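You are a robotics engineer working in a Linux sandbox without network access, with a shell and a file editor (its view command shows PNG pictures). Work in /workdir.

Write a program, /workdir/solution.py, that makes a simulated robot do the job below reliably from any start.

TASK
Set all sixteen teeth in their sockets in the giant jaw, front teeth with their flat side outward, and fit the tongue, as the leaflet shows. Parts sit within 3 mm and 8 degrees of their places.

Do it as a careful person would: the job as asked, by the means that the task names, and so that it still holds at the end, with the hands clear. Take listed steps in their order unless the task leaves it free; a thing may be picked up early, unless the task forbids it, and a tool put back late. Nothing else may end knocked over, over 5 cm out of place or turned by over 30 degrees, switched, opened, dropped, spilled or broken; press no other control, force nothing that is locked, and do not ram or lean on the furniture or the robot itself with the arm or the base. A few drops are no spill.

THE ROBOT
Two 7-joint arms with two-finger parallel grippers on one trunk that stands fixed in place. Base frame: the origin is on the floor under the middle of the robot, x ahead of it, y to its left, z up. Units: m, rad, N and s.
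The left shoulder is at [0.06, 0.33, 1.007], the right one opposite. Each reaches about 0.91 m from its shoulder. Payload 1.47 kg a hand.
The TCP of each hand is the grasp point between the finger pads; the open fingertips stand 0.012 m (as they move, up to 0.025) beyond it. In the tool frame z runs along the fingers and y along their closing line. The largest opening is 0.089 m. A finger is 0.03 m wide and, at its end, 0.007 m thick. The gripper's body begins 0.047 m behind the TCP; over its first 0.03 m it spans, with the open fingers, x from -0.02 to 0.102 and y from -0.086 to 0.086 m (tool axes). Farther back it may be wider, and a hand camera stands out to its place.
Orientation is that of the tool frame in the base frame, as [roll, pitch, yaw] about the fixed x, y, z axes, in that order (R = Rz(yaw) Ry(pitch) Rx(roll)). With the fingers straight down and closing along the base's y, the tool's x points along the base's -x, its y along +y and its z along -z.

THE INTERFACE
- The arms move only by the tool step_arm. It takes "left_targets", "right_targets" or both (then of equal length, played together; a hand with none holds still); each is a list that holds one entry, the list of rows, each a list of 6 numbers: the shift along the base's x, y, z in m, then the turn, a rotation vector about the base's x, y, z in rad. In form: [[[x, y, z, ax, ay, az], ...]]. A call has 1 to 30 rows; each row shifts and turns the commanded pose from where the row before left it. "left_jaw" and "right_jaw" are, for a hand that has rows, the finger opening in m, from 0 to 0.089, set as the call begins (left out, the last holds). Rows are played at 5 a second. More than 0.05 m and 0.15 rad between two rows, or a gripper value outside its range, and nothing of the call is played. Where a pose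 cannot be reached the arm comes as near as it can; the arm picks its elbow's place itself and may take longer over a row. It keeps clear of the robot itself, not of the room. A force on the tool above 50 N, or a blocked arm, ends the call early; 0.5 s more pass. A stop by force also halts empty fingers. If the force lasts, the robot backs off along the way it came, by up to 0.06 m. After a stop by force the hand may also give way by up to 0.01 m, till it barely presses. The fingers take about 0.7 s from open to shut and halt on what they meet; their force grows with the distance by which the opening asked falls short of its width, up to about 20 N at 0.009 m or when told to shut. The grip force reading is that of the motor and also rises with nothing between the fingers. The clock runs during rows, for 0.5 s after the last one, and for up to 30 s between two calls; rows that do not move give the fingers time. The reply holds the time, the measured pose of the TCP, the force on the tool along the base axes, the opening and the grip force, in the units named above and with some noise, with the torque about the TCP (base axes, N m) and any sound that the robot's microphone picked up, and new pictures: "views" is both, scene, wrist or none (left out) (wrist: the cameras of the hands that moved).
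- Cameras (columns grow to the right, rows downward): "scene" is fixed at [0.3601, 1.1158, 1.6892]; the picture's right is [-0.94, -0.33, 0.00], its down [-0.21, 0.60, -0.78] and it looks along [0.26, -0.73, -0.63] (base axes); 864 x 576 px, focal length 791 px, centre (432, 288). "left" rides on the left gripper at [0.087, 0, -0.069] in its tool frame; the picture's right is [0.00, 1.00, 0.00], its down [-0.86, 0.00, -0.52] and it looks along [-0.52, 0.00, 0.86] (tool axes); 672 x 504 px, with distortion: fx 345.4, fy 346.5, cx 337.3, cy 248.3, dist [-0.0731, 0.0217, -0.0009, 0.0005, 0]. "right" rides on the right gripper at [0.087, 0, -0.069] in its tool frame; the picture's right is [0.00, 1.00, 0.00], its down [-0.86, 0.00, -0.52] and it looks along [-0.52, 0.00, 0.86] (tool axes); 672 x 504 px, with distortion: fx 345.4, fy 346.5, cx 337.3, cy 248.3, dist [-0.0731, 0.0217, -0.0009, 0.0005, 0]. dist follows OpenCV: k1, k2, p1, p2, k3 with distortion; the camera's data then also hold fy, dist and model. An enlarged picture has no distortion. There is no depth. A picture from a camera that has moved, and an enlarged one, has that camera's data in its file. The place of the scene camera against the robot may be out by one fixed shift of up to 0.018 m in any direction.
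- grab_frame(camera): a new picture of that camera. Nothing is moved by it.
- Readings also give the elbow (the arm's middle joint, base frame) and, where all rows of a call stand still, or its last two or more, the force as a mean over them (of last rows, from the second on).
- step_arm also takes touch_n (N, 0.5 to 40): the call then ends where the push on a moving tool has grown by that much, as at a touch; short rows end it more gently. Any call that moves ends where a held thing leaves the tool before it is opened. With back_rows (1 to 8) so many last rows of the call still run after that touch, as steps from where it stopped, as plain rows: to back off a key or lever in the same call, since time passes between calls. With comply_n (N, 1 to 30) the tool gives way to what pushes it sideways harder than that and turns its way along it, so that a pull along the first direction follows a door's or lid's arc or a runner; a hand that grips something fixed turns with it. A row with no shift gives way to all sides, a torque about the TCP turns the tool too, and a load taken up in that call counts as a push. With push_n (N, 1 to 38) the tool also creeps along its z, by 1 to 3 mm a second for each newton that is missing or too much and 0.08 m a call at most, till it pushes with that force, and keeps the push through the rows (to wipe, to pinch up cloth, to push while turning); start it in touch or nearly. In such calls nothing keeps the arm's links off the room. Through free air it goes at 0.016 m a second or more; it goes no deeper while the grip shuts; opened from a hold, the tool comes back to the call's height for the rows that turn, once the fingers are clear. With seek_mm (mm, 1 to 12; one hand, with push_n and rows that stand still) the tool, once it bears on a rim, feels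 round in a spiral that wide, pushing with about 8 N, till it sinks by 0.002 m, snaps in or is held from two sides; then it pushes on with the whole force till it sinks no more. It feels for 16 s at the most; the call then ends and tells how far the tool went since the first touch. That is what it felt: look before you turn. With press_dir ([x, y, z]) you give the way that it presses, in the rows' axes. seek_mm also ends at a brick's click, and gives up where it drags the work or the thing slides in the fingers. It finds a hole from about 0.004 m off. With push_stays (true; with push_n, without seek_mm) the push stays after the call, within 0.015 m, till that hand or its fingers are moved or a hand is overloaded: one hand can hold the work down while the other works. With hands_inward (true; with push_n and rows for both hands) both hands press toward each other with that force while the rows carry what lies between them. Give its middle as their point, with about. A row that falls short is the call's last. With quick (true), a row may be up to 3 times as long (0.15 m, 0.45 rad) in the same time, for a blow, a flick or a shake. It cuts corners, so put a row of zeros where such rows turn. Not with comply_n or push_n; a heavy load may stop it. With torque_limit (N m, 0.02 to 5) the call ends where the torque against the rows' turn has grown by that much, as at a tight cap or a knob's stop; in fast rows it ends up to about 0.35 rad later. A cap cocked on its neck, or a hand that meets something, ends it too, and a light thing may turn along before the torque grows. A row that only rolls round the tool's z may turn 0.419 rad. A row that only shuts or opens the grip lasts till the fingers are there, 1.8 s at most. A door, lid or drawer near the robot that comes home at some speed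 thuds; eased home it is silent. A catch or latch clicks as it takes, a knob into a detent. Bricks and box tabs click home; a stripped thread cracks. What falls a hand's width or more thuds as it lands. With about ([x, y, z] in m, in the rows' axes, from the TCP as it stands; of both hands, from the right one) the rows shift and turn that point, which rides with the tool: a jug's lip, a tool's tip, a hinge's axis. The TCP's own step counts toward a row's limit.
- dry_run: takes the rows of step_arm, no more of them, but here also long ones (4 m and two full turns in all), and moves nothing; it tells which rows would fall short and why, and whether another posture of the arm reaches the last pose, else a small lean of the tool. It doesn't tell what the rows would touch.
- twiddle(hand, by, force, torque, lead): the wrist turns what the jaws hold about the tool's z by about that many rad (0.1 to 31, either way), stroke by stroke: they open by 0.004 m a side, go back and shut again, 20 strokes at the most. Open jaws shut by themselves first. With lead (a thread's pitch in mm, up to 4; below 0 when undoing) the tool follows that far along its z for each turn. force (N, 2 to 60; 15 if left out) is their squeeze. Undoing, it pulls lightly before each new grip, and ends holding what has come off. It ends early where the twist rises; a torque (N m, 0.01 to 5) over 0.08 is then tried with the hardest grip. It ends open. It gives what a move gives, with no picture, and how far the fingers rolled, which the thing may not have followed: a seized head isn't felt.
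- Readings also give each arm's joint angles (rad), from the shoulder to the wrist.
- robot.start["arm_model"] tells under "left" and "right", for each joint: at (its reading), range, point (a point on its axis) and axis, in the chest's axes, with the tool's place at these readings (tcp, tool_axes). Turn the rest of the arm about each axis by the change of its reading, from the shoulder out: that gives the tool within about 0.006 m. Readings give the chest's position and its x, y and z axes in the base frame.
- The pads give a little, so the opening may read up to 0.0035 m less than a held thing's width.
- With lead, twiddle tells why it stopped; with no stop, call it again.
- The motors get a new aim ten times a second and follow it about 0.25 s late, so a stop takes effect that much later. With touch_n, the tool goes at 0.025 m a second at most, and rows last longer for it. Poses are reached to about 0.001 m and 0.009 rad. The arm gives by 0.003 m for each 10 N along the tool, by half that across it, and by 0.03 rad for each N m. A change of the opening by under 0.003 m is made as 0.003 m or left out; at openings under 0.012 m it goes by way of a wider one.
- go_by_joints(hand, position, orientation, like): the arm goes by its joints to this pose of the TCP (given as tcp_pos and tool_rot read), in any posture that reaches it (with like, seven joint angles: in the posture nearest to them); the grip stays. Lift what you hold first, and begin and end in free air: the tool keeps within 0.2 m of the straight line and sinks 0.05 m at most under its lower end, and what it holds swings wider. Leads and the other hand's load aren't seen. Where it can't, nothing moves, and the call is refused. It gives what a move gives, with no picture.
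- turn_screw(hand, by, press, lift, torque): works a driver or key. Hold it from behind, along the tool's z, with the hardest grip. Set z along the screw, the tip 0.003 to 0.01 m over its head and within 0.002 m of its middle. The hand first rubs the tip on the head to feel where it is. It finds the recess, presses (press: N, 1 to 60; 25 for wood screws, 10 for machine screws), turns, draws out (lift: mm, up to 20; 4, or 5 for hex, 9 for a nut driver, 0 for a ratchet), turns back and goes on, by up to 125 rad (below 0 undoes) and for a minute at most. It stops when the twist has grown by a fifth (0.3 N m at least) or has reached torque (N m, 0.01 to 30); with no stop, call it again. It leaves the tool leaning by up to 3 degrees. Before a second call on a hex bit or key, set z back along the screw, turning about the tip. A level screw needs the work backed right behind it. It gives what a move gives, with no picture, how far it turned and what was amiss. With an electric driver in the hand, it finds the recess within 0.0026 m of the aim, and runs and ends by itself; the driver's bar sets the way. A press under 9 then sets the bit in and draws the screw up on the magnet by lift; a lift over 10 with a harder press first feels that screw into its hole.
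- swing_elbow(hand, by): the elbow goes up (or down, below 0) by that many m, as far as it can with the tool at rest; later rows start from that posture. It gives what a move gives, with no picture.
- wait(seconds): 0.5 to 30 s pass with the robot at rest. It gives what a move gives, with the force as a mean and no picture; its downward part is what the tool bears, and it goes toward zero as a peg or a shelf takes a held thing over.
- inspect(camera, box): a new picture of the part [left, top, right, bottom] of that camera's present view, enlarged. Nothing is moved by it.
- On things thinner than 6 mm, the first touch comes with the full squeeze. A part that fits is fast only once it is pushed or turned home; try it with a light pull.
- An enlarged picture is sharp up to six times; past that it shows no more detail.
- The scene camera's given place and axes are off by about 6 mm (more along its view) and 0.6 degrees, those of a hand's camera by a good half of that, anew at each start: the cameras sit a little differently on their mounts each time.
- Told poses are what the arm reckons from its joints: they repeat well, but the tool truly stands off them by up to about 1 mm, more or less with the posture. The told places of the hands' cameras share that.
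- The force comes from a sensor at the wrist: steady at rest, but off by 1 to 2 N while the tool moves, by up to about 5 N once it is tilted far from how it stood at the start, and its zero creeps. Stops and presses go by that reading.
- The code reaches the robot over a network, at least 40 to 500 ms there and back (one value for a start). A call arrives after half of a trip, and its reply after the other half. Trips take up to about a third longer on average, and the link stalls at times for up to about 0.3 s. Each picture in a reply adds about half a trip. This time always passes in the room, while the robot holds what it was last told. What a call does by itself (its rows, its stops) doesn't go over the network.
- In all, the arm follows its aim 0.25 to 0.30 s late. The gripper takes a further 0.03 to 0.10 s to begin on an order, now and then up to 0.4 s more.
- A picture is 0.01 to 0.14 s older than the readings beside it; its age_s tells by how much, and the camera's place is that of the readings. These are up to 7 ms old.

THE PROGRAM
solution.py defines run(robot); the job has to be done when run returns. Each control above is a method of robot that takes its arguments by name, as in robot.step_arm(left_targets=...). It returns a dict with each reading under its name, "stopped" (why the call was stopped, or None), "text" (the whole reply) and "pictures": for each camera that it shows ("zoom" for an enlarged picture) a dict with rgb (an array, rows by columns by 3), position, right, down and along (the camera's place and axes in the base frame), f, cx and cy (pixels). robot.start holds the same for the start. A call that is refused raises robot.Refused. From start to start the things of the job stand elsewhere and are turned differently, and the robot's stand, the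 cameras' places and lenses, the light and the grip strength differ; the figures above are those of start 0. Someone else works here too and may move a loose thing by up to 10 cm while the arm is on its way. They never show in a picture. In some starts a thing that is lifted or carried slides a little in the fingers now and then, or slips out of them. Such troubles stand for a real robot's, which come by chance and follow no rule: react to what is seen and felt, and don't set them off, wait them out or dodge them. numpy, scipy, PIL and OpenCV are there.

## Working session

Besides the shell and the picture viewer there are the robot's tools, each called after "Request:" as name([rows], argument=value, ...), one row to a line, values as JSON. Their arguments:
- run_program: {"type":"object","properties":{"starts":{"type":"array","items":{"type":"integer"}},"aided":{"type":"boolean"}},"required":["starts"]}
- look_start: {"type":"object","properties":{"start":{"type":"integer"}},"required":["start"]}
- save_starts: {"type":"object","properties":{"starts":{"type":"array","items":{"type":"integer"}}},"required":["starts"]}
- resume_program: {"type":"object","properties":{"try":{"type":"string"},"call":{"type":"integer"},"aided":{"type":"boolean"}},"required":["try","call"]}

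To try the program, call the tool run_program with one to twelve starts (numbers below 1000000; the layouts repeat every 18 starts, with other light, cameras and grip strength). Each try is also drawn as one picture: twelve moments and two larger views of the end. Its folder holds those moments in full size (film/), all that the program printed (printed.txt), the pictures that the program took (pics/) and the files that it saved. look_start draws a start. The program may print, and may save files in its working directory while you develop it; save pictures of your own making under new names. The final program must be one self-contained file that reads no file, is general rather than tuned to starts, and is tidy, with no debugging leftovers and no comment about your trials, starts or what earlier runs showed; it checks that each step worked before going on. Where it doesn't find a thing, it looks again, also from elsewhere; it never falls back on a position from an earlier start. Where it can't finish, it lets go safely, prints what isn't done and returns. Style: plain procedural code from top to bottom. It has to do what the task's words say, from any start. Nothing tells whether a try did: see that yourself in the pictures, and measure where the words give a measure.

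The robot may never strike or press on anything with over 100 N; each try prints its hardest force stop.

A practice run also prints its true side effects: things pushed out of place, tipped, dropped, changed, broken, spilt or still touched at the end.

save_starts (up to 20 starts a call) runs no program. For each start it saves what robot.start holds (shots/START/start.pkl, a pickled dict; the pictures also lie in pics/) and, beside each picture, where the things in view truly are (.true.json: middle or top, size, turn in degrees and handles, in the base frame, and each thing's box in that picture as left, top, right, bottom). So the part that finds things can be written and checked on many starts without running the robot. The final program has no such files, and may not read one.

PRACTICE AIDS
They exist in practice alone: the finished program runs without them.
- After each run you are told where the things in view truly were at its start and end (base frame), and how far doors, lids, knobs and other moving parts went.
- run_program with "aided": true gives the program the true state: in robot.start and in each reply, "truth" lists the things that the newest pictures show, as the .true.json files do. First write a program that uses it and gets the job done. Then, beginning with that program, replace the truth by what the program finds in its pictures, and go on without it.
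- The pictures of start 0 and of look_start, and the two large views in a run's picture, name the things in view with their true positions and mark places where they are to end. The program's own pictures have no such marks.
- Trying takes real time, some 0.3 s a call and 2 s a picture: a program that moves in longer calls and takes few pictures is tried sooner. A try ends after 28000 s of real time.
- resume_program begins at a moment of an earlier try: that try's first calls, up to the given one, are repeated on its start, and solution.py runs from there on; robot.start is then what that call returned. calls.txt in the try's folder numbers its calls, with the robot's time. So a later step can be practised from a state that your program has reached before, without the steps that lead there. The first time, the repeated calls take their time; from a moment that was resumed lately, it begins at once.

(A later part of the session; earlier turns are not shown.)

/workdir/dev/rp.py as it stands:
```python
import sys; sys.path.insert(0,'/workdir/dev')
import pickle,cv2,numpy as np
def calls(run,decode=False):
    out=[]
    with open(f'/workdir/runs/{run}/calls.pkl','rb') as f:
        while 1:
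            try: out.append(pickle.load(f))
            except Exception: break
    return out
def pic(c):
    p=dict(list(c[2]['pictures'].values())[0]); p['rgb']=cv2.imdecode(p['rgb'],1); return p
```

```bash
cd /workdir; sed -n 1,290p dev/p2.py
```

```text
# ---------------------------------------------------------------- moving and looking

NARROW = 0.015    # opening at which the fingers hide little
LINKS = (0.2977, 0.3512)    # upper arm and forearm
HOVER = 0.04      # how far above its goal the hand stops to look


def ask(job, control, **arguments):
    job.now = {**job.now, **getattr(job.robot, control)(**arguments)}
    return job.now


def tool_of(job, hand):
    return frame(Rotation.from_euler('xyz', job.now[hand + '_tool_rot']).as_rotvec(), job.now[hand + '_tcp_pos'])


def opening(job, hand):
    return job.now[hand + '_gripper_width']


def coordinates(hand, T, twist=0):
    """A tool pose as position, lean and swing; of the swing's values, the nearest to this twist of the wrist."""
    heading = bearing(hand, T[:3, 3] - 0.2 * T[:3, 2]) + twist
    swing = heading + wrapped(swing_of(T) - heading)
    return np.r_[T[:3, 3], turn_of(T @ FINGERS_DOWN @ frame([0, 0, -swing]))[:2], swing]


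def rows_through(job, hand, poses, step):
    twist = job.now[hand + '_joint angles'][6] * (1 if hand == 'left' else -1)
    corners = [coordinates(hand, tool_of(job, hand), twist)] + [coordinates(hand, T) for T in poses]
    rows = []
    for a, b in zip(corners, corners[1:]):
        count = max(norm((b - a)[:3]) / step, (norm((b - a)[3:5]) + abs(b - a)[5]) / 0.13)
        way = np.linspace(a, b, int(count) + 2)
        turns = frame(way[:, 3:] * [1, 1, 0]) @ frame(way[:, 3:] * [0, 0, 1])
        rows += np.c_[np.diff(way[:, :3], axis=0), turn_of(turns[1:] @ inv(turns[:-1]))].tolist()
        rows += [[0.0] * 6] * int(count > 0.5 and b is not corners[-1])
    return rows


def move(job, ways, jaw=None, step=0.04, rest=1, **options):
    """Moves each hand through its list of poses. True if all have arrived."""
    rows = {hand: rows_through(job, hand, poses, step) for hand, poses in ways.items()}
    count = max(map(len, rows.values())) + rest
    options.update({hand + '_jaw': float(jaw) for hand in ways if jaw is not None})
    for first in range(0, count, 30):
        targets = {hand + '_targets': [(rows[hand] + [[0.0] * 6] * count)[:count][first:first + 30]] for hand in ways}
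        if ask(job, 'step_arm', **targets, **options)['stopped']:
            DBG('stopped', job.now['stopped'])
            return False
    DBG_move(job, ways)
    return all(close(tool_of(job, hand), poses[-1], 3, 2.5) for hand, poses in ways.items())


def set_fingers(job, hand, width):
    ask(job, 'step_arm', **{hand + '_targets': [[[0.0] * 6] * 4], hand + '_jaw': float(width)})


def eye_pose(job, hand, eye, pitch):
    """The tool pose that puts the camera here, pulled in toward the shoulder as far as the arm's reach needs."""
    T = frame([0, 0, bearing(hand, eye)]) @ FINGERS_DOWN @ frame([0, pitch * DEG, 0])
    T[:3, 3] = eye - T[:3, :3] @ job.cameras[hand]['T'][:3, 3]
    while stretch(hand, T) > 0.63:
        T[:2, 3] += 0.01 * (SHOULDER[hand] - T[:3, 3])[:2]
    return T


def posture(hand, T):
    """Joint angles that come near this tool pose with the elbow on top."""
    arm, side = wrist_of(hand, T) - SHOULDER[hand], -1 if hand == 'left' else 1
    reach, heading, slope = min(norm(arm), 0.648), np.arctan2(arm[1], arm[0]), np.arccos(arm[2] / norm(arm))
    upper, fore = (np.arccos((a * a + reach ** 2 - b * b) / (2 * a * reach)) for a, b in (LINKS, LINKS[::-1]))
    upper, fore = slope - upper - 0.177, slope + fore + 0.223
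    tool = np.arctan2(T[:2, 2] @ [np.cos(heading), np.sin(heading)], T[2, 2]) % (2 * np.pi)
    return [side * heading, upper, 0, fore - upper, 0, tool - fore, -side * wrapped(swing_of(T) - heading)]


def fly(job, hand, goal, height=CRUISE + 0.01):
    """Goes up, and then by the joints to this height above the goal; that keeps the arm from winding itself up."""
    if tool_of(job, hand)[2, 3] < height - 0.005:
        move(job, {hand: [above(tool_of(job, hand), height)]}, rest=0)
    T = above(goal, height)
    try:
        ask(job, 'go_by_joints', hand=hand, position=T[:3, 3].tolist(), like=[float(q) for q in posture(hand, T)],
            orientation=Rotation.from_matrix(T[:3, :3]).as_euler('xyz').tolist())
        DBG_fly(job, hand, T, posture(hand, T))
    except job.robot.Refused as why:
        DBG('REFUSED', why)
        move(job, {hand: [T]})


def park(job, hand):
    eye = np.array([0.45, SHOULDER[hand][1] * 1.6, 1.13])
    goal = eye_pose(job, hand, eye, 31)
    if not close(tool_of(job, hand), goal, 30, 30):
        fly(job, hand, goal)


def travel(job, hand, goal, jaw):
    """Parks the other hand, then brings this empty one to the goal from above."""
    park(job, HANDS[1 - HANDS.index(hand)])
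    fly(job, hand, goal)
    return move(job, {hand: [goal]}, jaw)


def bring(job, hand, goal):
    """Carries a part to the goal, low and straight if the arm can."""
    if move(job, {hand: [above(tool_of(job, hand)), above(goal), goal]}) or not holds(job, hand):
        return holds(job, hand)
    fly(job, hand, goal, CRUISE + 0.03)
    return move(job, {hand: [goal]}) and holds(job, hand)


def photo(job, hand, point=None, size=0.07):
    """A view from the hand's camera; with a point, an enlarged one that shows about this size round it."""
    camera = job.cameras[hand]
    if point is None:
        picture = ask(job, 'grab_frame', camera=hand)['pictures'][hand]
    else:
        lens, full = dict(camera, T=tool_of(job, hand) @ camera['T']), np.array(camera['hidden'].shape[::-1])
        half = full * np.clip(size * lens['f'] / norm(point - lens['T'][:3, 3]) / full[1], 1 / 6, 1) / 2
        centre = np.clip(project(lens, point), half, full - half)
        area = np.r_[centre - half, centre + half].round().astype(int).tolist()
        picture = ask(job, 'inspect', camera=hand, box=area)['pictures']['zoom']
    return make_view(picture, hand, tool_of(job, hand), opening(job, hand), job.mounts[hand], job.gains[hand])


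def sweep(job):
    """Views of the whole table, from other places each time."""
    views, shift = [], (0, 0.06, -0.06, 0.03, -0.03)[job.sweeps % 5]
    job.sweeps += 1
    ys = np.linspace(-0.5, 0.1, 5) + shift
    for x, pitch, y in [(0.6, 43, y) for y in ys] + [(0.82, 31, y) for y in ys[::-1]]:
        eyes = {'right': np.array([x - abs(shift) / 2, y, 1.07]), 'left': np.array([x - abs(shift) / 2, y + 0.55, 1.07])}
        goals = {hand: [eye_pose(job, hand, eye, pitch)] for hand, eye in eyes.items()}
        for hand in [] if views else HANDS[::-1]:
            fly(job, hand, goals[hand][0])
        move(job, goals, NARROW)
        views += [photo(job, hand) for hand in HANDS]
    return views


def look_around(job, point, size, turn=0):
    """Enlarged views of a point from three sides."""
    hand = min(HANDS, key=lambda h: norm(point - SHOULDER[h]))
    heading, views = bearing(hand, point), []
    eyes = carry(frame([0, 0, heading + turn], [*point[:2], 1.015]), [(-.05, .14, 0), (-.14, 0, 0), (-.05, -.14, 0)])
    eyes[:, 0] = np.minimum(eyes[:, 0], 0.83)
    for eye in min(eyes, eyes[::-1], key=lambda e: norm(e[0] - tool_of(job, hand)[:3, 3])):
        goal = eye_pose(job, hand, eye, 38)
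        move(job, {hand: [goal]}) if views else travel(job, hand, goal, NARROW)
        views.append(photo(job, hand, point, size))
    return views


def circle_jaw(job, hand, jaw):
    """Enlarged views of the jaw, with the camera turned a different way for each."""
    views, target = [], jaw[:3, 3] + [0, 0, 0.044]
    side, camera = 80 if hand == 'left' else -80, job.cameras[hand]['T']
    for distance, turn, least in ((0.24, side, 0), (0.2, 0, 31), (0.24, -side, 0), (0.3, 0, 60)):
        for lean in range(least, 70, 3):
            T = frame([0, 0, bearing(hand, target)]) @ frame([0, -lean * DEG, 0]) @ frame([0, 0, turn * DEG]) @ FINGERS_DOWN
            T[:3, 3] = target - T[:3, :3] @ (camera[:3, 3] + distance * camera[:3, 2])
            if stretch(hand, T) < 0.63:
                travel(job, hand, T, NARROW)
                views.append(photo(job, hand, target, 0.22))
                break
    return views


# ---------------------------------------------------------------- knowing where things are

def seated(job):
    return [p for p in job.parts if p['socket'] is not None]


def filled(job):
    return {p['socket'] for p in seated(job)}


def missing(job, name):
    return [i for i, s in enumerate(SOCKETS) if s['kind'] == name and i not in filled(job)]


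def forget(job, part):
    job.parts = [p for p in job.parts if p is not part]


def set_jaw(job, jaw):
    job.jaw = jaw
    for part in seated(job):
        part['T'] = jaw @ SOCKETS[part['socket']]['T']


def note_if_seated(job, part):
    """Books the part into the empty socket in which it stands, if it does."""
    kind = KINDS[part['kind']]
    middle = frame(at=kind['middle'])
    for i in missing(job, part['kind']):
        seat = job.jaw @ SOCKETS[i]['T']
        if any(close(part['T'] @ middle, seat @ frame([0, 0, end * np.pi]) @ middle, 2.5, 12) for end in range(kind['ends'])):
            part.update(socket=i, T=seat)


def others(job, part):
    return [p for p in job.parts if p is not part]


def look_closely(job, part):
    """Finds out anew what and where a loose part is. Returns the views, or None if it is not there."""
    names, size = (['tongue'], 0.13) if part['kind'] == 'tongue' else (TEETH, 0.085)
    views = []
    for turn in (0, 0.7):
        views += without(look_around(job, middle_of(part), size, turn), seated(job))
        found = identify(views, middle_of(part), names, job.surface, [part])
        DBG_part('look', found, part)
        if found and found['score'] > 0.7:
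            break
    if not found or found['score'] < 0.5 or any(overlap(found, p) for p in others(job, part)):
        forget(job, part)
        return None
    part.update(found)
    note_if_seated(job, part)
    return views


def first_look(job, views):
    """Sets the colours and the mounts of the cameras by the table and the jaw. Returns the jaw's pose or None."""
    job.gains = {hand: white_balance([v for v in views if v['hand'] == hand]) for hand in HANDS}
    for v in views:
        v['gain'] = job.gains[v['hand']]
    jaw = find_jaw(views, set())
    if jaw is None:
        return None
    jaw, mounts, worst = calibrate(circle_jaw(job, 'left', jaw) + circle_jaw(job, 'right', jaw), jaw, set())
    DBG('calibrated %.2f' % worst)
    if worst < 0.3:
        return None
    job.mounts = mounts
    for v in views:
        mounted(v, mounts[v['hand']])
    return jaw


def survey(job):
    """Looks over the whole table and finds everything anew. False if the jaw is not to be found."""
    for _ in range(4):
        views = sweep(job)
        jaw = first_look(job, views) if job.jaw is None else find_jaw(views, filled(job))
        if jaw is not None:
            break
    else:
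        return False
    set_jaw(job, jaw)
    job.trays = find_trays(views)
    job.clutter, job.table = find_clutter(views, jaw, job.trays)
    job.surface = surface_map(fixed_solids(jaw, job.trays), job.clutter)
    job.parts = seated(job)
    for _ in range(2):    # a second search, with all known parts masked, finds those that lie up against others
        if sum(p['score'] > 0.6 for p in job.parts) < len(SOCKETS):
            job.parts += find_parts(without(views, job.parts), job.surface, job.table, job.parts)
    job.stale = False
    DBG_survey(job)
    for part in [p for p in job.parts if p['socket'] is None and (p['score'] < 0.66 or tilt_of(p['T']) > 20 * DEG)]:
        look_closely(job, part)
    return True


def sits_home(job, views, part):
    """Whether the views show a seated part at the bottom of its socket."""
    kind, seat = KINDS[part['kind']], part['T']
    views = without(views, others(job, part))
    T, found = fit(views, seat, part_shapes(part['kind'], False), (3, 2, 1.5), (1.5, 1.5, 4, .5, .5, 4))
    shift = carry(inv(seat) @ T, [kind['middle']])[0] - kind['middle']
    DBG('sits', part['socket'], shift * 1e3, turn_of(inv(seat) @ T) / DEG, '%.2f' % agreement(found), len(found))
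    return agreement(found) > 0.4 and norm(shift) < 2.2 * MM


def check_jaw(job):
    """Looks at the jaw from all sides and strikes off what does not sit as it should."""
    views = sum((circle_jaw(job, hand, job.jaw) for hand in HANDS), [])
    jaw, found = fit(without(views, job.parts), job.jaw, jaw_shapes(filled(job)), (4, 2, 1.5), ON_TABLE)
    DBG('check jaw %.2f' % agreement(found, MM))
    if agreement(found, MM) < 0.35:
        job.stale = True
        return
    set_jaw(job, jaw)
    for part in [p for p in seated(job) if not sits_home(job, views, p)]:
```

```bash
cd /workdir; sed -n 290,545p dev/p2.py; cat dev/dbg.py; cat dev/inj_drop2.py
```

```text
    for part in [p for p in seated(job) if not sits_home(job, views, p)]:
        part['socket'] = None
        look_closely(job, part)


# ---------------------------------------------------------------- picking and placing

def backed_off(tool, distance):
    """The tool pose drawn back as nearly straight up as the pads allow."""
    way = Z - tool[:3, 1] * tool[2, 1]
    return frame(at=way / norm(way) * distance) @ tool


def fail(job, hand, tool):
    job.failures.append((hand, tool))
    DBG('FAIL at', tool[:3, 3])


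def hover_over(part, tool, width):
    """The tool pose drawn back till the fingers are well above the part."""
    overlap = body_of(part)[:, 2].max() - carry(tool, finger_points(width))[:, 2].min()
    return backed_off(tool, max(HOVER, 1.2 * overlap + 0.006))


def still_there(job, hand, part):
    """An enlarged view of the part, or None if it is no longer where it was."""
    views = without([photo(job, hand, middle_of(part), 0.13 if part['kind'] == 'tongue' else 0.07)], seated(job))
    seen = refine(views, part['kind'], part['T'], (2, 2, 2, 1.5, 1.5, 1.5))
    DBG_part('pre', seen, part)
    return views if seen['shows'] > 0.4 and norm(middle_of(seen) - middle_of(part)) < 0.004 else None


def pick(job, part, views, hand, grip, width):
    """Takes hold of the part and lifts it. False if that did not work."""
    goal = part['T'] @ grip
    latest = travel(job, hand, hover_over(part, goal, width), width + 2 * SLACK) and still_there(job, hand, part)
    if not latest:
        fail(job, hand, goal)
        return False
    part['T'] = refine(views + latest * 2, part['kind'], part['T'], (1, 1, 2, 2, 2, 1), (2, 1.5))['T']
    goal = part['T'] @ grip
    move(job, {hand: [hover_over(part, goal, width), goal]}, step=0.004, rest=0, touch_n=3)
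    if close(tool_of(job, hand), goal, 3, 3):
        set_fingers(job, hand, 0)
        DBG('gripped %.1f of %.1f' % (opening(job, hand) / MM, width / MM), job.now[hand + '_wrist_force'])
        if -0.0035 < opening(job, hand) - width < 0.003:
            part.update(grip=inv(part['T']) @ tool_of(job, hand), width=opening(job, hand))
            job.carrying = hand, part
            if move(job, {hand: [raised(tool_of(job, hand), 0.03)]}, step=0.01, rest=0) or not holds(job, hand):
                return True
        set_fingers(job, hand, width + 2 * SLACK)
        job.carrying = None
    fail(job, hand, goal)
    move(job, {hand: [backed_off(tool_of(job, hand), HOVER)]}, step=0.02, rest=0)
    return False


def push(job, part, hand, begin, end):
    """Sets the shut fingers down beside the part and shoves it along."""
    DBG('PUSH', hand, begin[:3, 3] * 1e3, (end - begin)[:3, 3] * 1e3, 'lean %.0f' % (180 - tilt_of(begin) / DEG))
    if not (travel(job, hand, raised(begin, 0.06), 0) and move(job, {hand: [begin]}, step=0.004, rest=0, touch_n=3)
            and move(job, {hand: [end]}, step=0.003, rest=0, touch_n=3)):
        fail(job, hand, begin)
    back = frame(at=(begin - end)[:3, 3] * 0.003 / apart(begin, end)[0]) @ tool_of(job, hand)
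    move(job, {hand: [back, raised(back, HOVER)]}, step=0.01)
    job.stale = True


def holds(job, hand):
    return opening(job, hand) > 0.004


def see_grip(job, hand, part):
    """Measures how the part sits in the fingers now."""
    kind, tool = KINDS[part['kind']], tool_of(job, hand)
    inside = inv(part['grip'])
    view = photo(job, hand, carry(tool @ inside, [kind['middle'] * 0.8])[0], 0.12 if part['kind'] == 'tongue' else 0.07)
    view['hidden'][:int(view['centre'][1] + 0.67 * view['f'])] = 0
    shapes = [(carry(inside, body), likeness, count) for body, _, count in part_shapes(part['kind'], True)]
    T, found = fit([view], tool, shapes, (2, 1.5, 1), (.7, .5, 1, .4, .7, .4), carry(inside, [kind['middle']])[0])
    DBG_grip(job, hand, part, (agreement(found), T))
    part['grip'] = inv(T @ inside) @ tool
    part['T'] = tool @ inv(part['grip'])


def see_seat(job, hand, part, stop):
    """Measures anew where the jaw or the tray of this stop is. False if it has been moved away."""
    if stop['on'] == 'table':
        return True
    shapes = jaw_shapes(filled(job)) if stop['on'] == 'jaw' else tray_shapes(stop['on']) + [
        (rim_of(hole), darkness, 14) for hole in HOLES if hole['on'] == stop['on'] and is_free(job, seat_of(job, hole), part)]
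    T, found = fit(without([photo(job, hand)], job.parts), anchor(job, stop), shapes, (4, 3, 2, 1.5), (.01, .01, 2, 4, 4, .01))
    DBG('seat', stop['on'], (T @ stop['T'] - seat_of(job, stop))[:3, 3] * 1e3, '%.2f' % agreement(found, MM), len(found))
    if agreement(found, MM) < 0.35:
        job.stale = True
        return False
    if stop['on'] == 'jaw':
        set_jaw(job, T)
    else:
        job.trays[stop['on']] = T
    return True


def goal_of(job, part, stop):
    return raised(seat_of(job, stop), stop['lift']) @ part['grip']


def replan(job, hand, part, barred):
    """The best stop for the part as it is held now, or None."""
    clear_round(job, part)
    held = dict(T=part['grip'], width=part['width'], cost=np.inf)
    grips = {key: np.concatenate([[held[key]], values]) for key, values in grips_for(part).items()}
    start = np.full((2, len(grips['T'])), np.inf)
    start[HANDS.index(hand), 0] = 0
    return plan(job, part, grips, start, barred, 40)[0].get('stop')


def lower(job, hand, part, stop):
    """Lowers the held part into its stop, and feels to each side if it lands on the rim. True once it is in."""
    goal = goal_of(job, part, stop)
    along = np.cross(goal[:3, 1], Z)
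    sides = np.array([along, np.cross(along, Z)]) / norm(along) * (0.002 if part['kind'] == 'tongue' else 0.004)
    for offset in ((0, 0), (1, 0), (-1, 0), (2, 0), (-2, 0), (0, .7), (0, -.7)):
        aim = frame(at=offset @ sides) @ goal
        move(job, {hand: [raised(aim, 0.034)]}, step=0.015, rest=0)
        move(job, {hand: [aim]}, step=0.004, rest=0, touch_n=3)
        short = (tool_of(job, hand) - aim)[2, 3]
        DBG('lowered, short %.1f' % (short / MM), job.now[hand + '_wrist_force'])
        if not holds(job, hand):
            return False
        if short < max(0.006, stop.get('depth', 0.022) - stop['lift'] - 0.01):
            return True
        move(job, {hand: [raised(aim, max(0.034, short + 0.005))]}, step=0.01, rest=0)
    return False


def place(job, hand, part, stop):
    """Takes the held part to its stop, or else to the next best, and lets go. Returns where it was left, or None."""
    barred = []
    while stop and abs(opening(job, hand) - part['width']) < 0.003:
        if (bring(job, hand, raised(goal_of(job, part, stop), 0.06)) and abs(opening(job, hand) - part['width']) < 0.003
                and see_seat(job, hand, part, stop)):
            see_grip(job, hand, part)
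            if lower(job, hand, part, stop):
                let_go(job, hand)
                return stop
        if holds(job, hand):
            fail(job, hand, goal_of(job, part, stop))
            barred.append(stop['on'])
            stop = replan(job, hand, part, barred)
    set_down(job)
    return None


def let_go(job, hand):
    set_fingers(job, hand, min(opening(job, hand) + 2 * SLACK + MM, 0.089))
    job.carrying = None
    move(job, {hand: [backed_off(tool_of(job, hand), HOVER)]}, step=0.015)


def set_down(job):
    """Leaves what is still held on an open spot of the table, whichever way up."""
    (hand, part), job.carrying = job.carrying or (None, None), None
    if hand is None or not holds(job, hand):
        return
    DBG('SET DOWN')
    points, merit = open_spots(job, part)
    spot = points.reshape(-1, 2)[(merit - np.maximum(norm(points - SHOULDER[hand][:2], axis=-1) - 0.68, 0)).argmax()]
    goal = frame([0, 0, bearing(hand, spot)], [*spot, TABLE + 0.02]) @ FINGERS_DOWN @ frame([0, 25 * DEG, 0])
    bring(job, hand, above(goal))
    move(job, {hand: [goal]}, step=0.004, rest=0, touch_n=2)
    let_go(job, hand)


def shift_part(job, part):
    """Brings a loose part one move nearer to its socket. False if there is no such move."""
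    name, expected = part['kind'], middle_of(part)
    views = look_closely(job, part)
    if views is None or norm(middle_of(part) - expected) > 0.012:
        job.stale = True
    if job.stale or part['kind'] != name or part['socket'] is not None:
        return True
    clear_round(job, part)
    grips = grips_for(part)
    best, onward = plan(job, part, grips, grip_costs(job, grips, part['T']) + grips['cost'])
    DBG_plan(job, part, best)
    shove = best['cost'] > 40 and plan_push(job, part, grips, onward, best['cost'])
    if shove:
        push(job, part, *shove)
    if shove or 'stop' not in best:
        return bool(shove)
    hand = best['hand']
    if not pick(job, part, views, hand, best['grip'], best['width']):
        return True
    stop = place(job, hand, part, best['stop'])
    if stop is None:
        DBG('LOST')
        job.stale = True
        return True
    part.update(T=seat_of(job, stop), socket=stop.get('socket'))
    if part['socket'] is not None and not sits_home(job, [photo(job, hand, middle_of(part), 0.13 if name == 'tongue' else 0.07)], part):
        part['socket'] = None
        if look_closely(job, part) is None:
            job.stale = True
    return True


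def fit_all(job, name):
    """Fills the sockets of one kind, the handiest part first."""
    searches, stuck = 0, []
    for _ in range(10 + 2 * len(missing(job, name))):
        if not missing(job, name) or job.stale and not survey(job):
            return
        loose = [p for p in job.parts if p['kind'] == name and p['socket'] is None and not any(overlap(p, s) for s in stuck)]
        if loose:
            part = min(loose, key=lambda p: (tilt_of(p['T']) > 20 * DEG, p['T'][0, 3]))
            stuck = [] if shift_part(job, part) else stuck + [part]
        elif searches == 2:
            return
        else:
            job.stale, searches, stuck = True, searches + 1, []


def assemble(job):
    """Fits the parts in the leaflet's order and checks them. True if all sit as they should."""
    for name in KINDS:
        fit_all(job, name)
    if job.stale and not survey(job):
        return False
    check_jaw(job)
    return len(seated(job)) == len(SOCKETS) and not job.stale


def run(robot):
    job = SimpleNamespace(robot=robot, now=dict(robot.start), cameras={}, jaw=None, parts=[], failures=[], sweeps=0,
                          stale=True, carrying=None, mounts={hand: np.eye(4) for hand in HANDS},
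                          gains={hand: np.ones(3, np.float32) for hand in HANDS})
    DBG_job(job)
    for hand in HANDS:
        view = make_view(robot.start['pictures'][hand], hand, tool_of(job, hand), 0.089, np.eye(4), job.gains[hand])
        job.cameras[hand] = dict(view, T=inv(view['tool']) @ view['T'])
    for _ in range(3):
        try:
            if assemble(job):
                break
        except (robot.Refused, ValueError, IndexError, cv2.error) as trouble:
            print('A step went wrong:', trouble)
            DBG('TROUBLE', __import__('traceback').format_exc())
            set_down(job)
            job.stale = True
    for hand in HANDS:
        park(job, hand)
    left = [f'{len(missing(job, name))} x {name}' for name in KINDS if missing(job, name)]
    print('Not fitted: ' + ', '.join(left) if left else 'All sixteen teeth and the tongue are in place.')


# ---- development harness
import pickle, time, os, sys
np.set_printoptions(suppress=True, linewidth=200, precision=1)
_J = [None]; _LOG = [None]; _N = [0]
def DBG(*a):
    if _LOG[0] is None: _LOG[0] = open(os.environ.get('DBGLOG', 'log.txt'), 'w')
    print('%4d %5.0f' % (_N[0], _J[0].now['time'] if _J[0] else 0), *a, file=_LOG[0], flush=True)
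def DBG_job(job): _J[0] = job
def _desc(p):
    T = p['T']; return f"{p['kind'][:3]} {(middle_of(p) * 1e3 - [0, 0, 740])} tilt {tilt_of(T) / DEG:.0f} yaw {np.arctan2(T[1, 1], T[0, 1]) / DEG:.0f} sc {p['score']:.2f}/{p['shows']:.2f}"
def _true(p):
    tr = [t for t in _J[0].now.get('truth') or [] if t['name'].endswith('tooth') or t['name'] == 'tongue']
    if not tr: return ''
    c = carry(p['T'], [[0, 0, KINDS[p['kind']]['crown'][:, 2].max() / 2]])[0]
    t = min(tr, key=lambda t: norm(c - t['centre']))
    return f"| true {t['name'][:3]} d {(t['centre'] - c) * 1e3} tilt {t['tilt']} yaw {(t['yaw'] + 90) % 360 - 180:.0f}"
def DBG_part(tag, p, old):
    DBG(tag, 'None' if p is None else _desc(p) + ' moved %.1f %.0f ' % (norm(middle_of(p) - middle_of(old)) * 1e3, apart(p['T'], old['T'])[1] / DEG) + _true(p))
def DBG_survey(job):
    DBG('SURVEY jaw', job.jaw[:3, 3] * 1e3, '%.1f' % (turn_of(job.jaw)[2] / DEG), 'trays', [(T[:2, 3] * 1e3, round(turn_of(T)[2] / DEG)) for T in job.trays.values()], 
        ' '.join('%s%.0f' % (p['kind'][0], 100 * p['score']) for p in job.parts if p['socket'] is None))
def DBG_plan(job, part, best):
    if 'stop' not in best: return DBG('NOPLAN')
    g, stop = best['grip'], best['stop']; l = [(np.pi - tilt_of(X @ g)) / DEG for X in (part['T'], seat_of(job, stop))]
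    G = grips_for(part); k = abs(G['T'] - g).sum((1, 2)).argmin()
    DBG('PLAN', part['kind'], best['hand'], 'pinch', k // 2400, 'across', (-1, -.5, 0, .5, 1)[k // 5 % 5], 'inset', (3, 4.5, 6, 8, 12)[k % 5], 'lean %.0f>%.0f' % tuple(l), 'cost %.1f' % best['cost'], stop['on'], stop.get('socket'), 'lift', stop['lift'] * 1e3)
def DBG_move(job, ways):
    for h, poses in ways.items():
        d, a = apart(tool_of(job, h), poses[-1])
        if d > 0.002 or a > 1.5 * DEG: DBG('SHORT', h, '%.1f mm %.1f deg' % (d * 1e3, a / DEG), poses[-1][:3, 3] * 1e3, 'lean %.0f' % (180 - tilt_of(poses[-1]) / DEG), 'stretch %.0f' % (stretch(h, poses[-1]) * 1e3), np.array(job.now[h + '_joint angles']))
def DBG_fly(job, h, T, like):
    d, a = apart(tool_of(job, h), T); q = np.array(job.now[h + '_joint angles'])
    if d > 0.003 or a > 2 * DEG or abs(q - like).max() > 0.9 or job.now['stopped']: DBG('FLY', h, '%.1f mm %.1f deg' % (d * 1e3, a / DEG), q, np.array(like), job.now['stopped'])
def DBG_grip(job, hand, part, best):
    D = inv(tool_of(job, hand)) @ best[1]; c = carry(inv(part['grip']), [KINDS[part['kind']]['middle']])
    DBG('grip', (carry(D, c) - c)[0] * 1e3, turn_of(D) / DEG, '%.2f' % best[0], _true(dict(part, T=best[1] @ inv(part['grip']))))
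class Logged:
    def __init__(self, robot):
        self.r = robot; self.start = robot.start; self.Refused = robot.Refused; self.f = open('calls.pkl', 'wb'); self.save('start', {}, robot.start)
    def save(self, name, args, reply):
        reply = dict(reply); reply['pictures'] = {k: dict(p, rgb=cv2.imencode('.png', np.asarray(p['rgb']))[1]) for k, p in (reply.get('pictures') or {}).items() if k != 'scene'}
        pickle.dump((name, args, reply), self.f); self.f.flush()
    def __getattr__(self, name):
        def f(**a):
            r = getattr(self.r, name)(**a); _N[0] += 1; self.save(name, a, r); return r
        return f
_run = run
def run(robot):
    t = time.process_time(); _run(Logged(robot)); DBG('END cpu %.0f' % (time.process_time() - t))


# ---- test: deliberate drops during the lift, and wrong beliefs about the grip
_bring = bring; _R = [None]; _drops = {}
def bring(job, hand, goal):
    if _R[0] is None: _R[0] = np.random.default_rng(int(job.robot.start['pictures']['left']['rgb'].sum()) % 100000)
    r = _R[0]; w = opening(job, hand); part = job.carrying[1] if job.carrying else None; tongue = part is not None and part['kind'] == 'tongue'
    n = _drops.get(tongue, 0)
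    if part is not None and ((n < 1 and tongue) or (not tongue and n < 3 and r.random() < 0.2)):
        _drops[tongue] = n + 1
        T = tool_of(job, hand); T = raised(T, r.uniform(0, max(CRUISE - T[2, 3], 0.001)))
        move(job, {hand: [T]}, rest=0)
        DBG('DROP at', T[:3, 3] * 1e3, 'w %.0f' % (w * 1e3))
        set_fingers(job, hand, min(w + 0.006, 0.089)); set_fingers(job, hand, 0)
        return False
    if part is not None and r.random() < 0.3:
        c = carry(inv(part['grip']), [KINDS[part['kind']]['middle']])[0]; d = r.uniform(-3, 3, 3) * [1, 0, 1] * MM; a = r.uniform(-8, 8)
        part['grip'] = part['grip'] @ frame([0, a * DEG, 0], c + d) @ frame(at=-c)
        DBG('SLIDE', d * 1e3, '%.0f' % a)
    return _bring(job, hand, goal)
```

```bash
cd /workdir/dev; ls ../runs | tail -20; cat dr.py; python dr.py 022
```

```text
019_start45
019_start47
020_start48
020_start49
020_start50
020_start51
020_start52
020_start54
021_start66
021_start67
021_start71
021_start72
021_start73
021_start76
022_start57
022_start61
022_start64
022_start68
022_start69
022_start70
# for each drop: where the part landed (truth), and the following plan lines
import sys,re,glob
from rp import *
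np.set_printoptions(suppress=True,precision=0)
for d in sorted(sum((glob.glob(f'/workdir/runs/{a}*') for a in sys.argv[1:]),[])):
    run=d.split('/')[-1]; L=open(d+'/log.txt').read().splitlines(); print('==',run); last=''
    for i,l in enumerate(L):
        w=l.split()
        if len(w)<3: continue
        if w[2]=='PLAN': last=w[3][:3]
        if w[2]=='DROP' or (w[2]=='LOST' and ' DROP ' not in L[i-1]):
            s=''
            for m in L[i+1:i+12]:
                if ' look ' in m and ' tilt ' in m and not re.search(r'\] tilt [0-5] ',m): s=re.sub(r' +',' ',m[16:].split('moved')[0]); break
            print(w[0],w[2],last,re.sub(r' +',' ',' '.join(w[4:])),'->',s)
== 022_start57
211 LOST can  -> can [556.1 -15.9 11. ] tilt 81 yaw -98 sc 1.10/0.94 
403 DROP mol [643.2 352.6 845. ] w 29 -> mol [585.6 393.3 17.6] tilt 76 yaw 145 sc 0.91/0.81 
509 DROP mol [703.6 461.1 876.1] w 29 -> mol [585.5 393.3 17.7] tilt 77 yaw 145 sc 0.94/0.85 
635 DROP mol [718.9 -95.7 865.8] w 29 -> mol [585.6 393.3 17.7] tilt 76 yaw 145 sc 0.95/0.85 
808 DROP ton [780.7 505.6 850.3] w 46 -> 
== 022_start61
225 DROP can [703.9 416.8 861. ] w 22 -> can [673.1 417.6 40.7] tilt 68 yaw -180 sc 0.93/0.85 
484 DROP mol [ 647.5 -151.1 874. ] w 29 -> 
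622 DROP mol [644.8 418.9 871.8] w 29 -> mol [638.3 468.7 15.2] tilt 138 yaw 167 sc 0.68/0.66 
968 DROP ton [777.8 345. 819.8] w 47 -> 
== 022_start64
89 DROP inc [641.4 413.4 876.6] w 18 -> inc [ 578.7 -153.3 9.7] tilt 81 yaw 180 sc 1.03/0.87 
288 DROP inc [702.8 350.2 856.5] w 17 -> inc [738.2 391.5 31.3] tilt 84 yaw 99 sc 0.98/0.83 
1193 DROP mol [747. 478.8 835.1] w 29 -> mol [826.7 424.4 14.8] tilt 78 yaw 107 sc 0.86/0.78 
1392 DROP ton [776. 396.8 839.5] w 47 -> inc [752. 368.8 12.5] tilt 82 yaw 160 sc 0.94/0.83 
== 022_start68
310 DROP mol [626.7 195.6 832.4] w 29 -> mol [599.2 214.9 38.9] tilt 75 yaw 170 sc 0.95/0.85 
458 DROP mol [ 720.2 -311.1 843.1] w 29 -> mol [599.5 214.9 38.6] tilt 76 yaw 171 sc 0.97/0.88 
608 DROP ton [764.3 283.6 870.5] w 47 -> 
== 022_start69
301 DROP mol [646.7 362.6 829.1] w 29 -> mol [677.5 366.9 37.8] tilt 76 yaw 167 sc 0.88/0.78 
518 DROP ton [783. 293.6 887.9] w 47 -> 
== 022_start70
96 DROP inc [696.5 -91.5 863.1] w 17 -> 
212 DROP inc [705.9 303.2 857.5] w 17 -> 
403 LOST pre  -> pre [687.4 208. 11.1] tilt 79 yaw 141 sc 0.89/0.72 
492 DROP pre [592.8 183.6 800.9] w 25 -> pre [586.1 197.6 11.2] tilt 79 yaw -98 sc 0.95/0.78 
707 DROP ton [778.3 343.9 855.7] w 47 -> 
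```

```bash
cd /workdir/runs; for d in 022*; do echo == $d; f=$(find $d -name log.txt | head -1); n=$(grep -n "PLAN tongue" $f | head -1 | cut -d: -f1); tail -n +$n $f | grep -E "look|PLAN|NOPLAN|PUSH|TROUBLE|DROP|FAIL|gripped|LOST|SET" | cut -c1-170 | head -30; done
```

```text
== 022_start57
 801  1102 PLAN tongue left pinch 4 across 0 inset 8 lean 19>19 cost 4.4 jaw 16 lift 1.0
 806  1113 gripped 46.4 of 46.8 [-0.6, 0.0, 0.1]
 808  1116 DROP at [780.7 505.6 850.3] w 46
 810  1120 LOST
 851  1164 look ton [797.1 562.9  25.2] tilt 57 yaw 84 sc 0.60/0.57 moved 0.6 2 | true mol d [  31.6 -301.9   22.9] tilt 0 yaw -88
 858  1170 look ton [797.  562.6  25.8] tilt 56 yaw 84 sc 0.63/0.60 moved 0.8 2 | true mol d [  31.7 -301.6   22.3] tilt 0 yaw -88
 865  1177 look can [654.2 148.3  44.2] tilt 81 yaw 173 sc 0.10/0.11 moved 3.2 15 | true inc d [13.5 18.6  3.8] tilt 0 yaw -143
 872  1185 look can [654.9 146.6  41.7] tilt 80 yaw 165 sc 0.07/0.08 moved 1.5 11 | true inc d [14.5 20.2  6.4] tilt 0 yaw -143
 879  1193 look ton [797.1 562.7  25. ] tilt 56 yaw 84 sc 0.64/0.60 moved 0.9 0 | true mol d [  31.6 -301.7   23.1] tilt 0 yaw -88
 886  1200 look ton [797.2 562.6  25.3] tilt 57 yaw 84 sc 0.67/0.63 moved 0.6 0 | true mol d [  31.6 -301.5   22.8] tilt 0 yaw -88
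 886  1200 NOPLAN
 886  1200 PUSH left [768.5 509.8 773.3] [ 6.8 18.8  0. ] lean 15
 932  1260 look inc [1017.7  345.4   10.3] tilt 81 yaw -180 sc 0.45/0.39 moved 0.3 2 | true mol d [-196.1  -71.6   34.8] tilt 0 yaw -88
 939  1268 look inc [1017.7  345.4   10.4] tilt 82 yaw 179 sc 0.45/0.39 moved 0.2 4 | true mol d [-195.9  -71.7   34.6] tilt 0 yaw -88
 946  1275 look ton [804.5 564.8  22.1] tilt 124 yaw 98 sc 0.51/0.62 moved 3.3 2 | true mol d [   8.9 -304.9   15.7] tilt 0 yaw -88
 953  1281 look ton [804.1 564.3  23.4] tilt 55 yaw 97 sc 0.63/0.59 moved 2.0 179 | true mol d [  24.4 -302.3   24.9] tilt 0 yaw -88
 960  1288 look ton [804.3 564.2  23. ] tilt 57 yaw 97 sc 0.66/0.61 moved 0.5 2 | true mol d [  24.4 -302.2   25. ] tilt 0 yaw -88
 967  1294 look ton [804.4 564.3  23.1] tilt 57 yaw 97 sc 0.69/0.64 moved 0.5 2 | true mol d [  24.3 -302.3   25. ] tilt 0 yaw -88
 967  1294 NOPLAN
 967  1294 PUSH left [759.7 553.4 774.5] [55.  0.  0.] lean 30
 971  1313 FAIL at [0.8 0.6 0.8]
1013  1354 look ton [840.1 578.5  24. ] tilt 57 yaw 125 sc 0.74/0.69 moved 0.5 1 | true mol d [ -12.8 -312.9   24.1] tilt 0 yaw -88
1020  1361 look ton [840.5 578.4  23.4] tilt 56 yaw 125 sc 0.70/0.65 moved 0.7 1 | true mol d [ -13.3 -312.9   24.7] tilt 0 yaw -88
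1020  1361 NOPLAN
1020  1361 PUSH left [807.9 545.9 774.7] [10.  17.3  0. ] lean 30
1066  1421 look ton [847.4 586.1  23.8] tilt 57 yaw 120 sc 0.70/0.64 moved 1.5 1 | true mol d [ -19.7 -321.2   24.3] tilt 0 yaw -88
1073  1427 look ton [847.7 586.1  23.1] tilt 56 yaw 121 sc 0.72/0.65 moved 2.1 1 | true mol d [ -20.1 -321.1   25. ] tilt 0 yaw -88
1080  1435 look ton [847.3 585.7  23.4] tilt 56 yaw 120 sc 0.72/0.66 moved 0.6 1 | true mol d [ -19.7 -320.8   24.7] tilt 0 yaw -88
1080  1435 NOPLAN
1120  1483 look ton [847.4 585.9  24. ] tilt 57 yaw 120 sc 0.68/0.63 moved 0.7 1 | true mol d [ -19.7 -320.9   24.1] tilt 0 yaw -88
== 022_start61
 961  1458 PLAN tongue left pinch 2 across 0 inset 8 lean 18>18 cost 2.3 jaw 16 lift 1.0
 966  1469 gripped 46.7 of 47.7 [-0.2, -0.1, 0.6]
 968  1471 DROP at [777.8 345.  819.8] w 47
 970  1474 LOST
1011  1516 look ton [883.6 340.2  10.3] tilt 174 yaw -46 sc 0.88/0.85 moved 0.4 1 | true mol d [ -68.9 -184.5   23.5] tilt 0 yaw 93
1018  1522 look ton [883.5 340.2  10.4] tilt 174 yaw -47 sc 0.85/0.85 moved 0.1 0 | true mol d [ -68.8 -184.5   23.4] tilt 0 yaw 93
1018  1522 PLAN tongue left pinch 0 across 1 inset 4.5 lean 52>47 cost 27.8 table None lift 1.0
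1023  1540 gripped 47.7 of 47.8 [0.1, -0.4, 0.7]
1038  1563 look ton [609.8 183.2  45.8] tilt 81 yaw 61 sc 0.01/0.02 moved 0.1 0 | true can d [ 70.8 -62.3   4.6] tilt 0 yaw 129
1045  1570 look ton [609.7 190.6  48.5] tilt 75 yaw 69 sc -0.04/0.02 moved 8.0 11 | true can d [ 69.6 -69.3   2.9] tilt 0 yaw 129
1085  1607 look ton [584.4 104.5  21.1] tilt 57 yaw 67 sc 0.76/0.69 moved 0.5 1 | true inc d [ 75.7 -26.4  30. ] tilt 0 yaw 167
1092  1613 look ton [584.6 104.4  21.1] tilt 57 yaw 67 sc 0.76/0.70 moved 0.1 0 | true inc d [ 75.6 -26.4  30. ] tilt 0 yaw 167
1092  1613 NOPLAN
1092  1613 PUSH left [554.5  48.4 771. ] [25.7 70.5  0. ] lean 15
1138  1682 look ton [609.2 173.1  21.3] tilt 56 yaw 76 sc 0.75/0.69 moved 1.0 2 | true inc d [ 59.3 -77.   29.9] tilt 0 yaw 144
1145  1689 look ton [609.2 173.3  21.5] tilt 57 yaw 76 sc 0.80/0.73 moved 0.3 1 | true inc d [ 59.3 -77.2  29.6] tilt 0 yaw 144
1145  1689 NOPLAN
1185  1750 look ton [609.2 173.1  21.3] tilt 56 yaw 76 sc 0.76/0.69 moved 1.7 2 | true inc d [ 59.3 -76.9  29.8] tilt 0 yaw 144
1192  1758 look ton [609.  173.1  21.5] tilt 57 yaw 76 sc 0.83/0.76 moved 0.2 1 | true inc d [ 59.5 -77.   29.6] tilt 0 yaw 144
1192  1758 NOPLAN
1232  1813 look ton [609.1 173.   21.3] tilt 56 yaw 76 sc 0.75/0.68 moved 1.2 1 | true inc d [ 59.4 -76.9  29.8] tilt 0 yaw 144
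1240  1824 look inc [928.3 -45.   10.2] tilt 85 yaw 165 sc 0.45/0.40 moved 1.3 2 | true mol d [-115.    26.4   34.1] tilt 0 yaw 88
1247  1831 look inc [928.3 -45.   10.1] tilt 85 yaw 166 sc 0.44/0.40 moved 1.2 2 | true mol d [-114.9   26.4   34.1] tilt 0 yaw 88
1255  1841 look ton [609.1 173.   21.3] tilt 56 yaw 76 sc 0.78/0.72 moved 0.1 0 | true inc d [ 59.3 -76.9  29.9] tilt 0 yaw 144
1255  1841 NOPLAN
1290  1902 look ton [609.1 173.   21.5] tilt 57 yaw 76 sc 0.78/0.71 moved 0.2 1 | true inc d [ 59.4 -76.9  29.6] tilt 0 yaw 144
1290  1902 NOPLAN
1330  1958 look ton [609.1 173.   21.5] tilt 56 yaw 76 sc 0.76/0.69 moved 1.2 2 | true inc d [ 59.4 -76.9  29.6] tilt 0 yaw 144
1337  1964 look ton [609.2 173.2  21.4] tilt 57 yaw 76 sc 0.79/0.73 moved 0.2 0 | true inc d [ 59.3 -77.1  29.7] tilt 0 yaw 144
1337  1964 NOPLAN
== 022_start64
1385  1855 PLAN tongue left pinch 2 across 0.5 inset 8 lean 18>18 cost 2.0 jaw 16 lift 1.0
1390  1864 gripped 46.6 of 47.7 [-0.2, -0.8, -1.3]
1392  1866 DROP at [776.  396.8 839.5] w 47
1394  1870 LOST
1435  1909 look inc [752.  368.8  12.5] tilt 82 yaw 160 sc 0.94/0.83 moved 0.6 3 | true inc d [-0.2 -0.9  0.3] tilt 83 yaw -136
1442  1915 look ton [843.2 413.   10.5] tilt 175 yaw -100 sc 0.82/0.81 moved 0.8 1 | true inc d [-95.4 -57.1  -8.7] tilt 83 yaw -136
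1449  1921 look ton [843.1 412.9  10.2] tilt 174 yaw -100 sc 0.84/0.83 moved 0.3 0 | true inc d [-95.2 -57.   -8.4] tilt 83 yaw -136
1449  1921 PLAN tongue left pinch 8 across 1 inset 6 lean 28>22 cost 28.8 table None lift 1.0
1454  1938 gripped 37.4 of 36.8 [-0.1, -0.7, -2.0]
1469  1960 look ton [603.1 230.8  10.8] tilt 175 yaw 1 sc 0.84/0.82 moved 1.5 5 | true can d [ 64.8 -66.   29. ] tilt 0 yaw 129
1469  1960 PLAN tongue left pinch 0 across -1 inset 4.5 lean 31>69 cost 17.8 table None lift 1.0
1474  1978 gripped 47.7 of 47.8 [0.0, 0.0, -1.3]
1489  2002 look ton [591.  222.6  32.5] tilt 43 yaw -147 sc 0.78/0.81 moved 23.7 38 | true inc d [ 68.3 -69.3  20.3] tilt 0 yaw 144
1529  2039 look inc [752.1 368.7  12.2] tilt 83 yaw 160 sc 0.99/0.87 moved 1.1 2 | true inc d [-0.3 -0.8  0.5] tilt 83 yaw -136
1536  2046 look ton [591.1 222.6  32.5] tilt 42 yaw -147 sc 0.72/0.73 moved 0.5 3 | true inc d [ 68.2 -69.2  20.4] tilt 0 yaw 144
1543  2053 look pre [709.1  27.4  12.8] tilt 81 yaw 152 sc 0.29/0.32 moved 2.9 4 | true pre d [-4.  24.3 33.2] tilt 0 yaw 71
1550  2061 look pre [708.7  27.3  13.2] tilt 84 yaw 155 sc 0.28/0.31 moved 2.6 4 | true pre d [-3.  24.  32.2] tilt 0 yaw 71
1557  2068 look ton [591.  222.7  32.6] tilt 42 yaw -147 sc 0.70/0.72 moved 0.2 1 | true inc d [ 68.1 -69.2  20.2] tilt 0 yaw 144
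1564  2074 look ton [591.  222.6  32.8] tilt 42 yaw -147 sc 0.69/0.70 moved 0.3 0 | true inc d [ 68.2 -69.2  20.1] tilt 0 yaw 144
1564  2074 PLAN tongue left pinch 0 across 0 inset 8 lean 20>22 cost 0.5 jaw 16 lift 1.0
1569  2085 gripped 47.7 of 47.8 [0.0, -0.3, -1.3]
1614  2144 look inc [751.9 368.8  12.1] tilt 82 yaw 160 sc 0.98/0.87 moved 0.3 0 | true inc d [-0.1 -0.9  0.6] tilt 83 yaw -136
1614  2144 NOPLAN
1614  2144 PUSH left [746.5 403.7 775.6] [  0. -20.   0.] lean 15
1660  2211 look inc [758.4 359.7  13. ] tilt 83 yaw 147 sc 0.93/0.81 moved 0.2 1 | true inc d [-0.1 -0.1 -0.4] tilt 83 yaw -149
1667  2217 look inc [758.4 359.8  12.1] tilt 83 yaw 147 sc 0.95/0.83 moved 0.9 1 | true inc d [-0.3 -0.1  0.5] tilt 83 yaw -149
1667  2217 NOPLAN
1707  2268 look inc [758.4 359.6  11.9] tilt 82 yaw 148 sc 0.90/0.78 moved 1.1 1 | true inc d [-0.2  0.1  0.9] tilt 83 yaw -149
1714  2275 look inc [758.3 359.8  12.6] tilt 83 yaw 147 sc 0.94/0.82 moved 0.8 1 | true inc d [-0.1 -0.2  0. ] tilt 83 yaw -149
1714  2275 NOPLAN
== 022_start68
 601   907 PLAN tongue left pinch 2 across 0 inset 8 lean 18>18 cost 1.9 jaw 16 lift 1.0
 606   918 gripped 47.1 of 47.7 [0.8, -0.2, 0.1]
 608   921 DROP at [764.3 283.6 870.5] w 47
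 610   924 LOST
 651   971 look ton [842.  256.   10.8] tilt 175 yaw -121 sc 0.87/0.86 moved 0.7 1 | true mol d [ -59.3 -153.4   23. ] tilt 0 yaw -86
 658   978 look ton [842.  255.9  10.8] tilt 175 yaw -121 sc 0.88/0.87 moved 0.1 0 | true mol d [ -59.3 -153.2   23. ] tilt 0 yaw -86
 658   978 PLAN tongue left pinch 7 across -1 inset 6 lean 46>54 cost 20.3 table None lift 1.0
 663   992 gripped 15.6 of 14.9 [0.2, -0.3, -0.4]
 679  1019 look ton [602.7 -94.2  33.2] tilt 42 yaw 143 sc 0.72/0.73 moved 13.3 39 | true can d [48.4 70.6 22.6] tilt 0 yaw -126
 719  1064 look ton [602.8 -94.2  33. ] tilt 42 yaw 143 sc 0.72/0.74 moved 0.4 1 | true can d [48.3 70.6 22.9] tilt 0 yaw -126
 726  1072 look ton [602.4 -94.   33.3] tilt 42 yaw 143 sc 0.71/0.73 moved 0.5 1 | true can d [48.6 70.3 22.6] tilt 0 yaw -126
 726  1072 PLAN tongue right pinch 0 across 0 inset 8 lean 12>30 cost 0.6 jaw 16 lift 1.0
 731  1083 gripped 47.6 of 47.8 [-0.2, -0.7, -0.3]
== 022_start69
 511   724 PLAN tongue left pinch 2 across 0 inset 8 lean 18>18 cost 3.2 jaw 16 lift 1.0
 516   734 gripped 46.9 of 47.7 [-0.1, 0.4, 0.4]
 518   736 DROP at [783.  293.6 887.9] w 47
 520   740 LOST
 561   781 look ton [890.6 185.3  20.5] tilt 57 yaw -129 sc 0.68/0.64 moved 1.3 178 | true mol d [-63.8 -80.5  27.5] tilt 0 yaw -87
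 568   787 look ton [890.6 185.5  20.8] tilt 58 yaw -129 sc 0.70/0.65 moved 1.0 178 | true mol d [-63.7 -80.8  27.1] tilt 0 yaw -87
 575   793 look ton [890.6 185.4  20.7] tilt 58 yaw -129 sc 0.70/0.64 moved 0.2 0 | true mol d [-63.8 -80.6  27.2] tilt 0 yaw -87
 582   800 look ton [890.4 185.5  21.1] tilt 58 yaw -129 sc 0.74/0.69 moved 0.4 0 | true mol d [-63.6 -80.7  26.7] tilt 0 yaw -87
 582   800 NOPLAN
 582   800 PUSH left [900.5 239.9 771.9] [-10.  -17.3   0. ] lean 45
 628   856 look ton [890.8 178.9  21.7] tilt 58 yaw -139 sc 0.72/0.68 moved 0.7 2 | true mol d [-65.  -75.1  26.2] tilt 0 yaw -87
 635   862 look ton [891.2 179.1  21.1] tilt 58 yaw -140 sc 0.73/0.69 moved 0.7 1 | true mol d [-65.4 -75.3  26.9] tilt 0 yaw -87
 635   862 NOPLAN
 635   862 PUSH left [906.8 231.7 769.3] [-12.9 -15.3   0. ] lean 60
 681   916 look ton [888.3 172.8  21.3] tilt 58 yaw -148 sc 0.76/0.70 moved 2.0 3 | true mol d [-63.5 -69.8  26.5] tilt 0 yaw -87
 688   922 look ton [888.6 172.7  20.8] tilt 58 yaw -149 sc 0.75/0.71 moved 0.6 0 | true mol d [-63.8 -69.6  27.1] tilt 0 yaw -87
 688   922 NOPLAN
 728   967 look ton [888.4 172.7  21.1] tilt 59 yaw -148 sc 0.78/0.73 moved 1.5 3 | true mol d [-63.6 -69.6  26.8] tilt 0 yaw -87
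 735   973 look ton [888.1 172.4  21.7] tilt 57 yaw -149 sc 0.71/0.67 moved 0.8 2 | true mol d [-63.4 -69.2  26.3] tilt 0 yaw -87
 735   973 NOPLAN
 775  1018 look ton [888.3 172.6  21.2] tilt 58 yaw -148 sc 0.76/0.72 moved 0.6 4 | true mol d [-63.5 -69.5  26.7] tilt 0 yaw -87
 782  1024 look ton [888.4 172.7  21.1] tilt 58 yaw -148 sc 0.75/0.70 moved 0.2 0 | true mol d [-63.6 -69.6  26.7] tilt 0 yaw -87
 782  1024 NOPLAN
 817  1077 look ton [888.4 172.6  21.1] tilt 58 yaw -149 sc 0.75/0.70 moved 0.1 1 | true mol d [-63.7 -69.5  26.8] tilt 0 yaw -87
 817  1077 NOPLAN
 857  1123 look ton [888.4 172.4  21. ] tilt 58 yaw -148 sc 0.73/0.69 moved 1.7 3 | true mol d [-63.7 -69.3  26.9] tilt 0 yaw -87
 864  1129 look ton [888.3 172.7  21.1] tilt 58 yaw -148 sc 0.77/0.73 moved 0.3 1 | true mol d [-63.5 -69.7  26.8] tilt 0 yaw -87
 864  1129 NOPLAN
 904  1173 look ton [888.4 172.6  21.4] tilt 58 yaw -148 sc 0.78/0.73 moved 1.2 3 | true mol d [-63.6 -69.5  26.5] tilt 0 yaw -87
 911  1180 look ton [888.2 172.5  21.5] tilt 58 yaw -148 sc 0.74/0.69 moved 0.2 0 | true mol d [-63.5 -69.4  26.4] tilt 0 yaw -87
== 022_start70
 700   992 PLAN tongue left pinch 2 across 0 inset 8 lean 18>18 cost 2.4 jaw 16 lift 1.0
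 705  1002 gripped 47.2 of 47.7 [0.3, -0.2, 0.6]
 707  1004 DROP at [778.3 343.9 855.7] w 47
 709  1008 LOST
 750  1050 look ton [872.1 316.7  11.6] tilt 175 yaw -98 sc 0.74/0.76 moved 1.0 1 | true mol d [ -50.3 -156.7   22.1] tilt 0 yaw 92
 757  1057 look ton [872.2 317.7  10.6] tilt 174 yaw -99 sc 0.88/0.88 moved 1.4 1 | true mol d [ -50.3 -157.8   23.2] tilt 0 yaw 92
 757  1057 PLAN tongue left pinch 8 across 1 inset 6 lean 36>30 cost 29.2 table None lift 1.0
 762  1072 gripped 36.7 of 36.8 [0.0, -0.4, 0.7]
 777  1096 look ton [605.7 180.3  10.9] tilt 175 yaw 0 sc 0.85/0.82 moved 1.7 5 | true inc d [ 62.2 -74.6  25.9] tilt 0 yaw 144
 777  1096 PLAN tongue left pinch 0 across -1 inset 4.5 lean 31>69 cost 17.6 table None lift 1.0
 782  1112 gripped 47.5 of 47.8 [0.0, -0.4, 0.3]
 797  1137 look ton [601.1 168.   33.2] tilt 42 yaw -118 sc 0.76/0.80 moved 20.2 39 | true inc d [ 69.8 -57.4  19.7] tilt 0 yaw 144
 837  1177 look ton [601.3 167.9  32.9] tilt 42 yaw -118 sc 0.78/0.81 moved 0.5 1 | true inc d [ 69.6 -57.4  20. ] tilt 0 yaw 144
 845  1188 look inc [967.5 -32.6  43.4] tilt 78 yaw -52 sc 0.39/0.35 moved 0.9 7 | true mol d [-156.2   23.5    2.1] tilt 0 yaw 88
 852  1195 look inc [967.7 -33.3  42.6] tilt 76 yaw -50 sc 0.39/0.36 moved 1.4 7 | true mol d [-155.9   23.7    3.5] tilt 0 yaw 88
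 860  1205 look ton [601.  167.9  32.9] tilt 42 yaw -118 sc 0.77/0.79 moved 0.2 1 | true inc d [ 69.8 -57.3  19.9] tilt 0 yaw 144
 860  1205 PLAN tongue left pinch 0 across 0 inset 8 lean 20>22 cost 0.6 jaw 16 lift 1.0
 865  1215 gripped 47.5 of 47.8 [-0.2, 0.0, 0.3]
```

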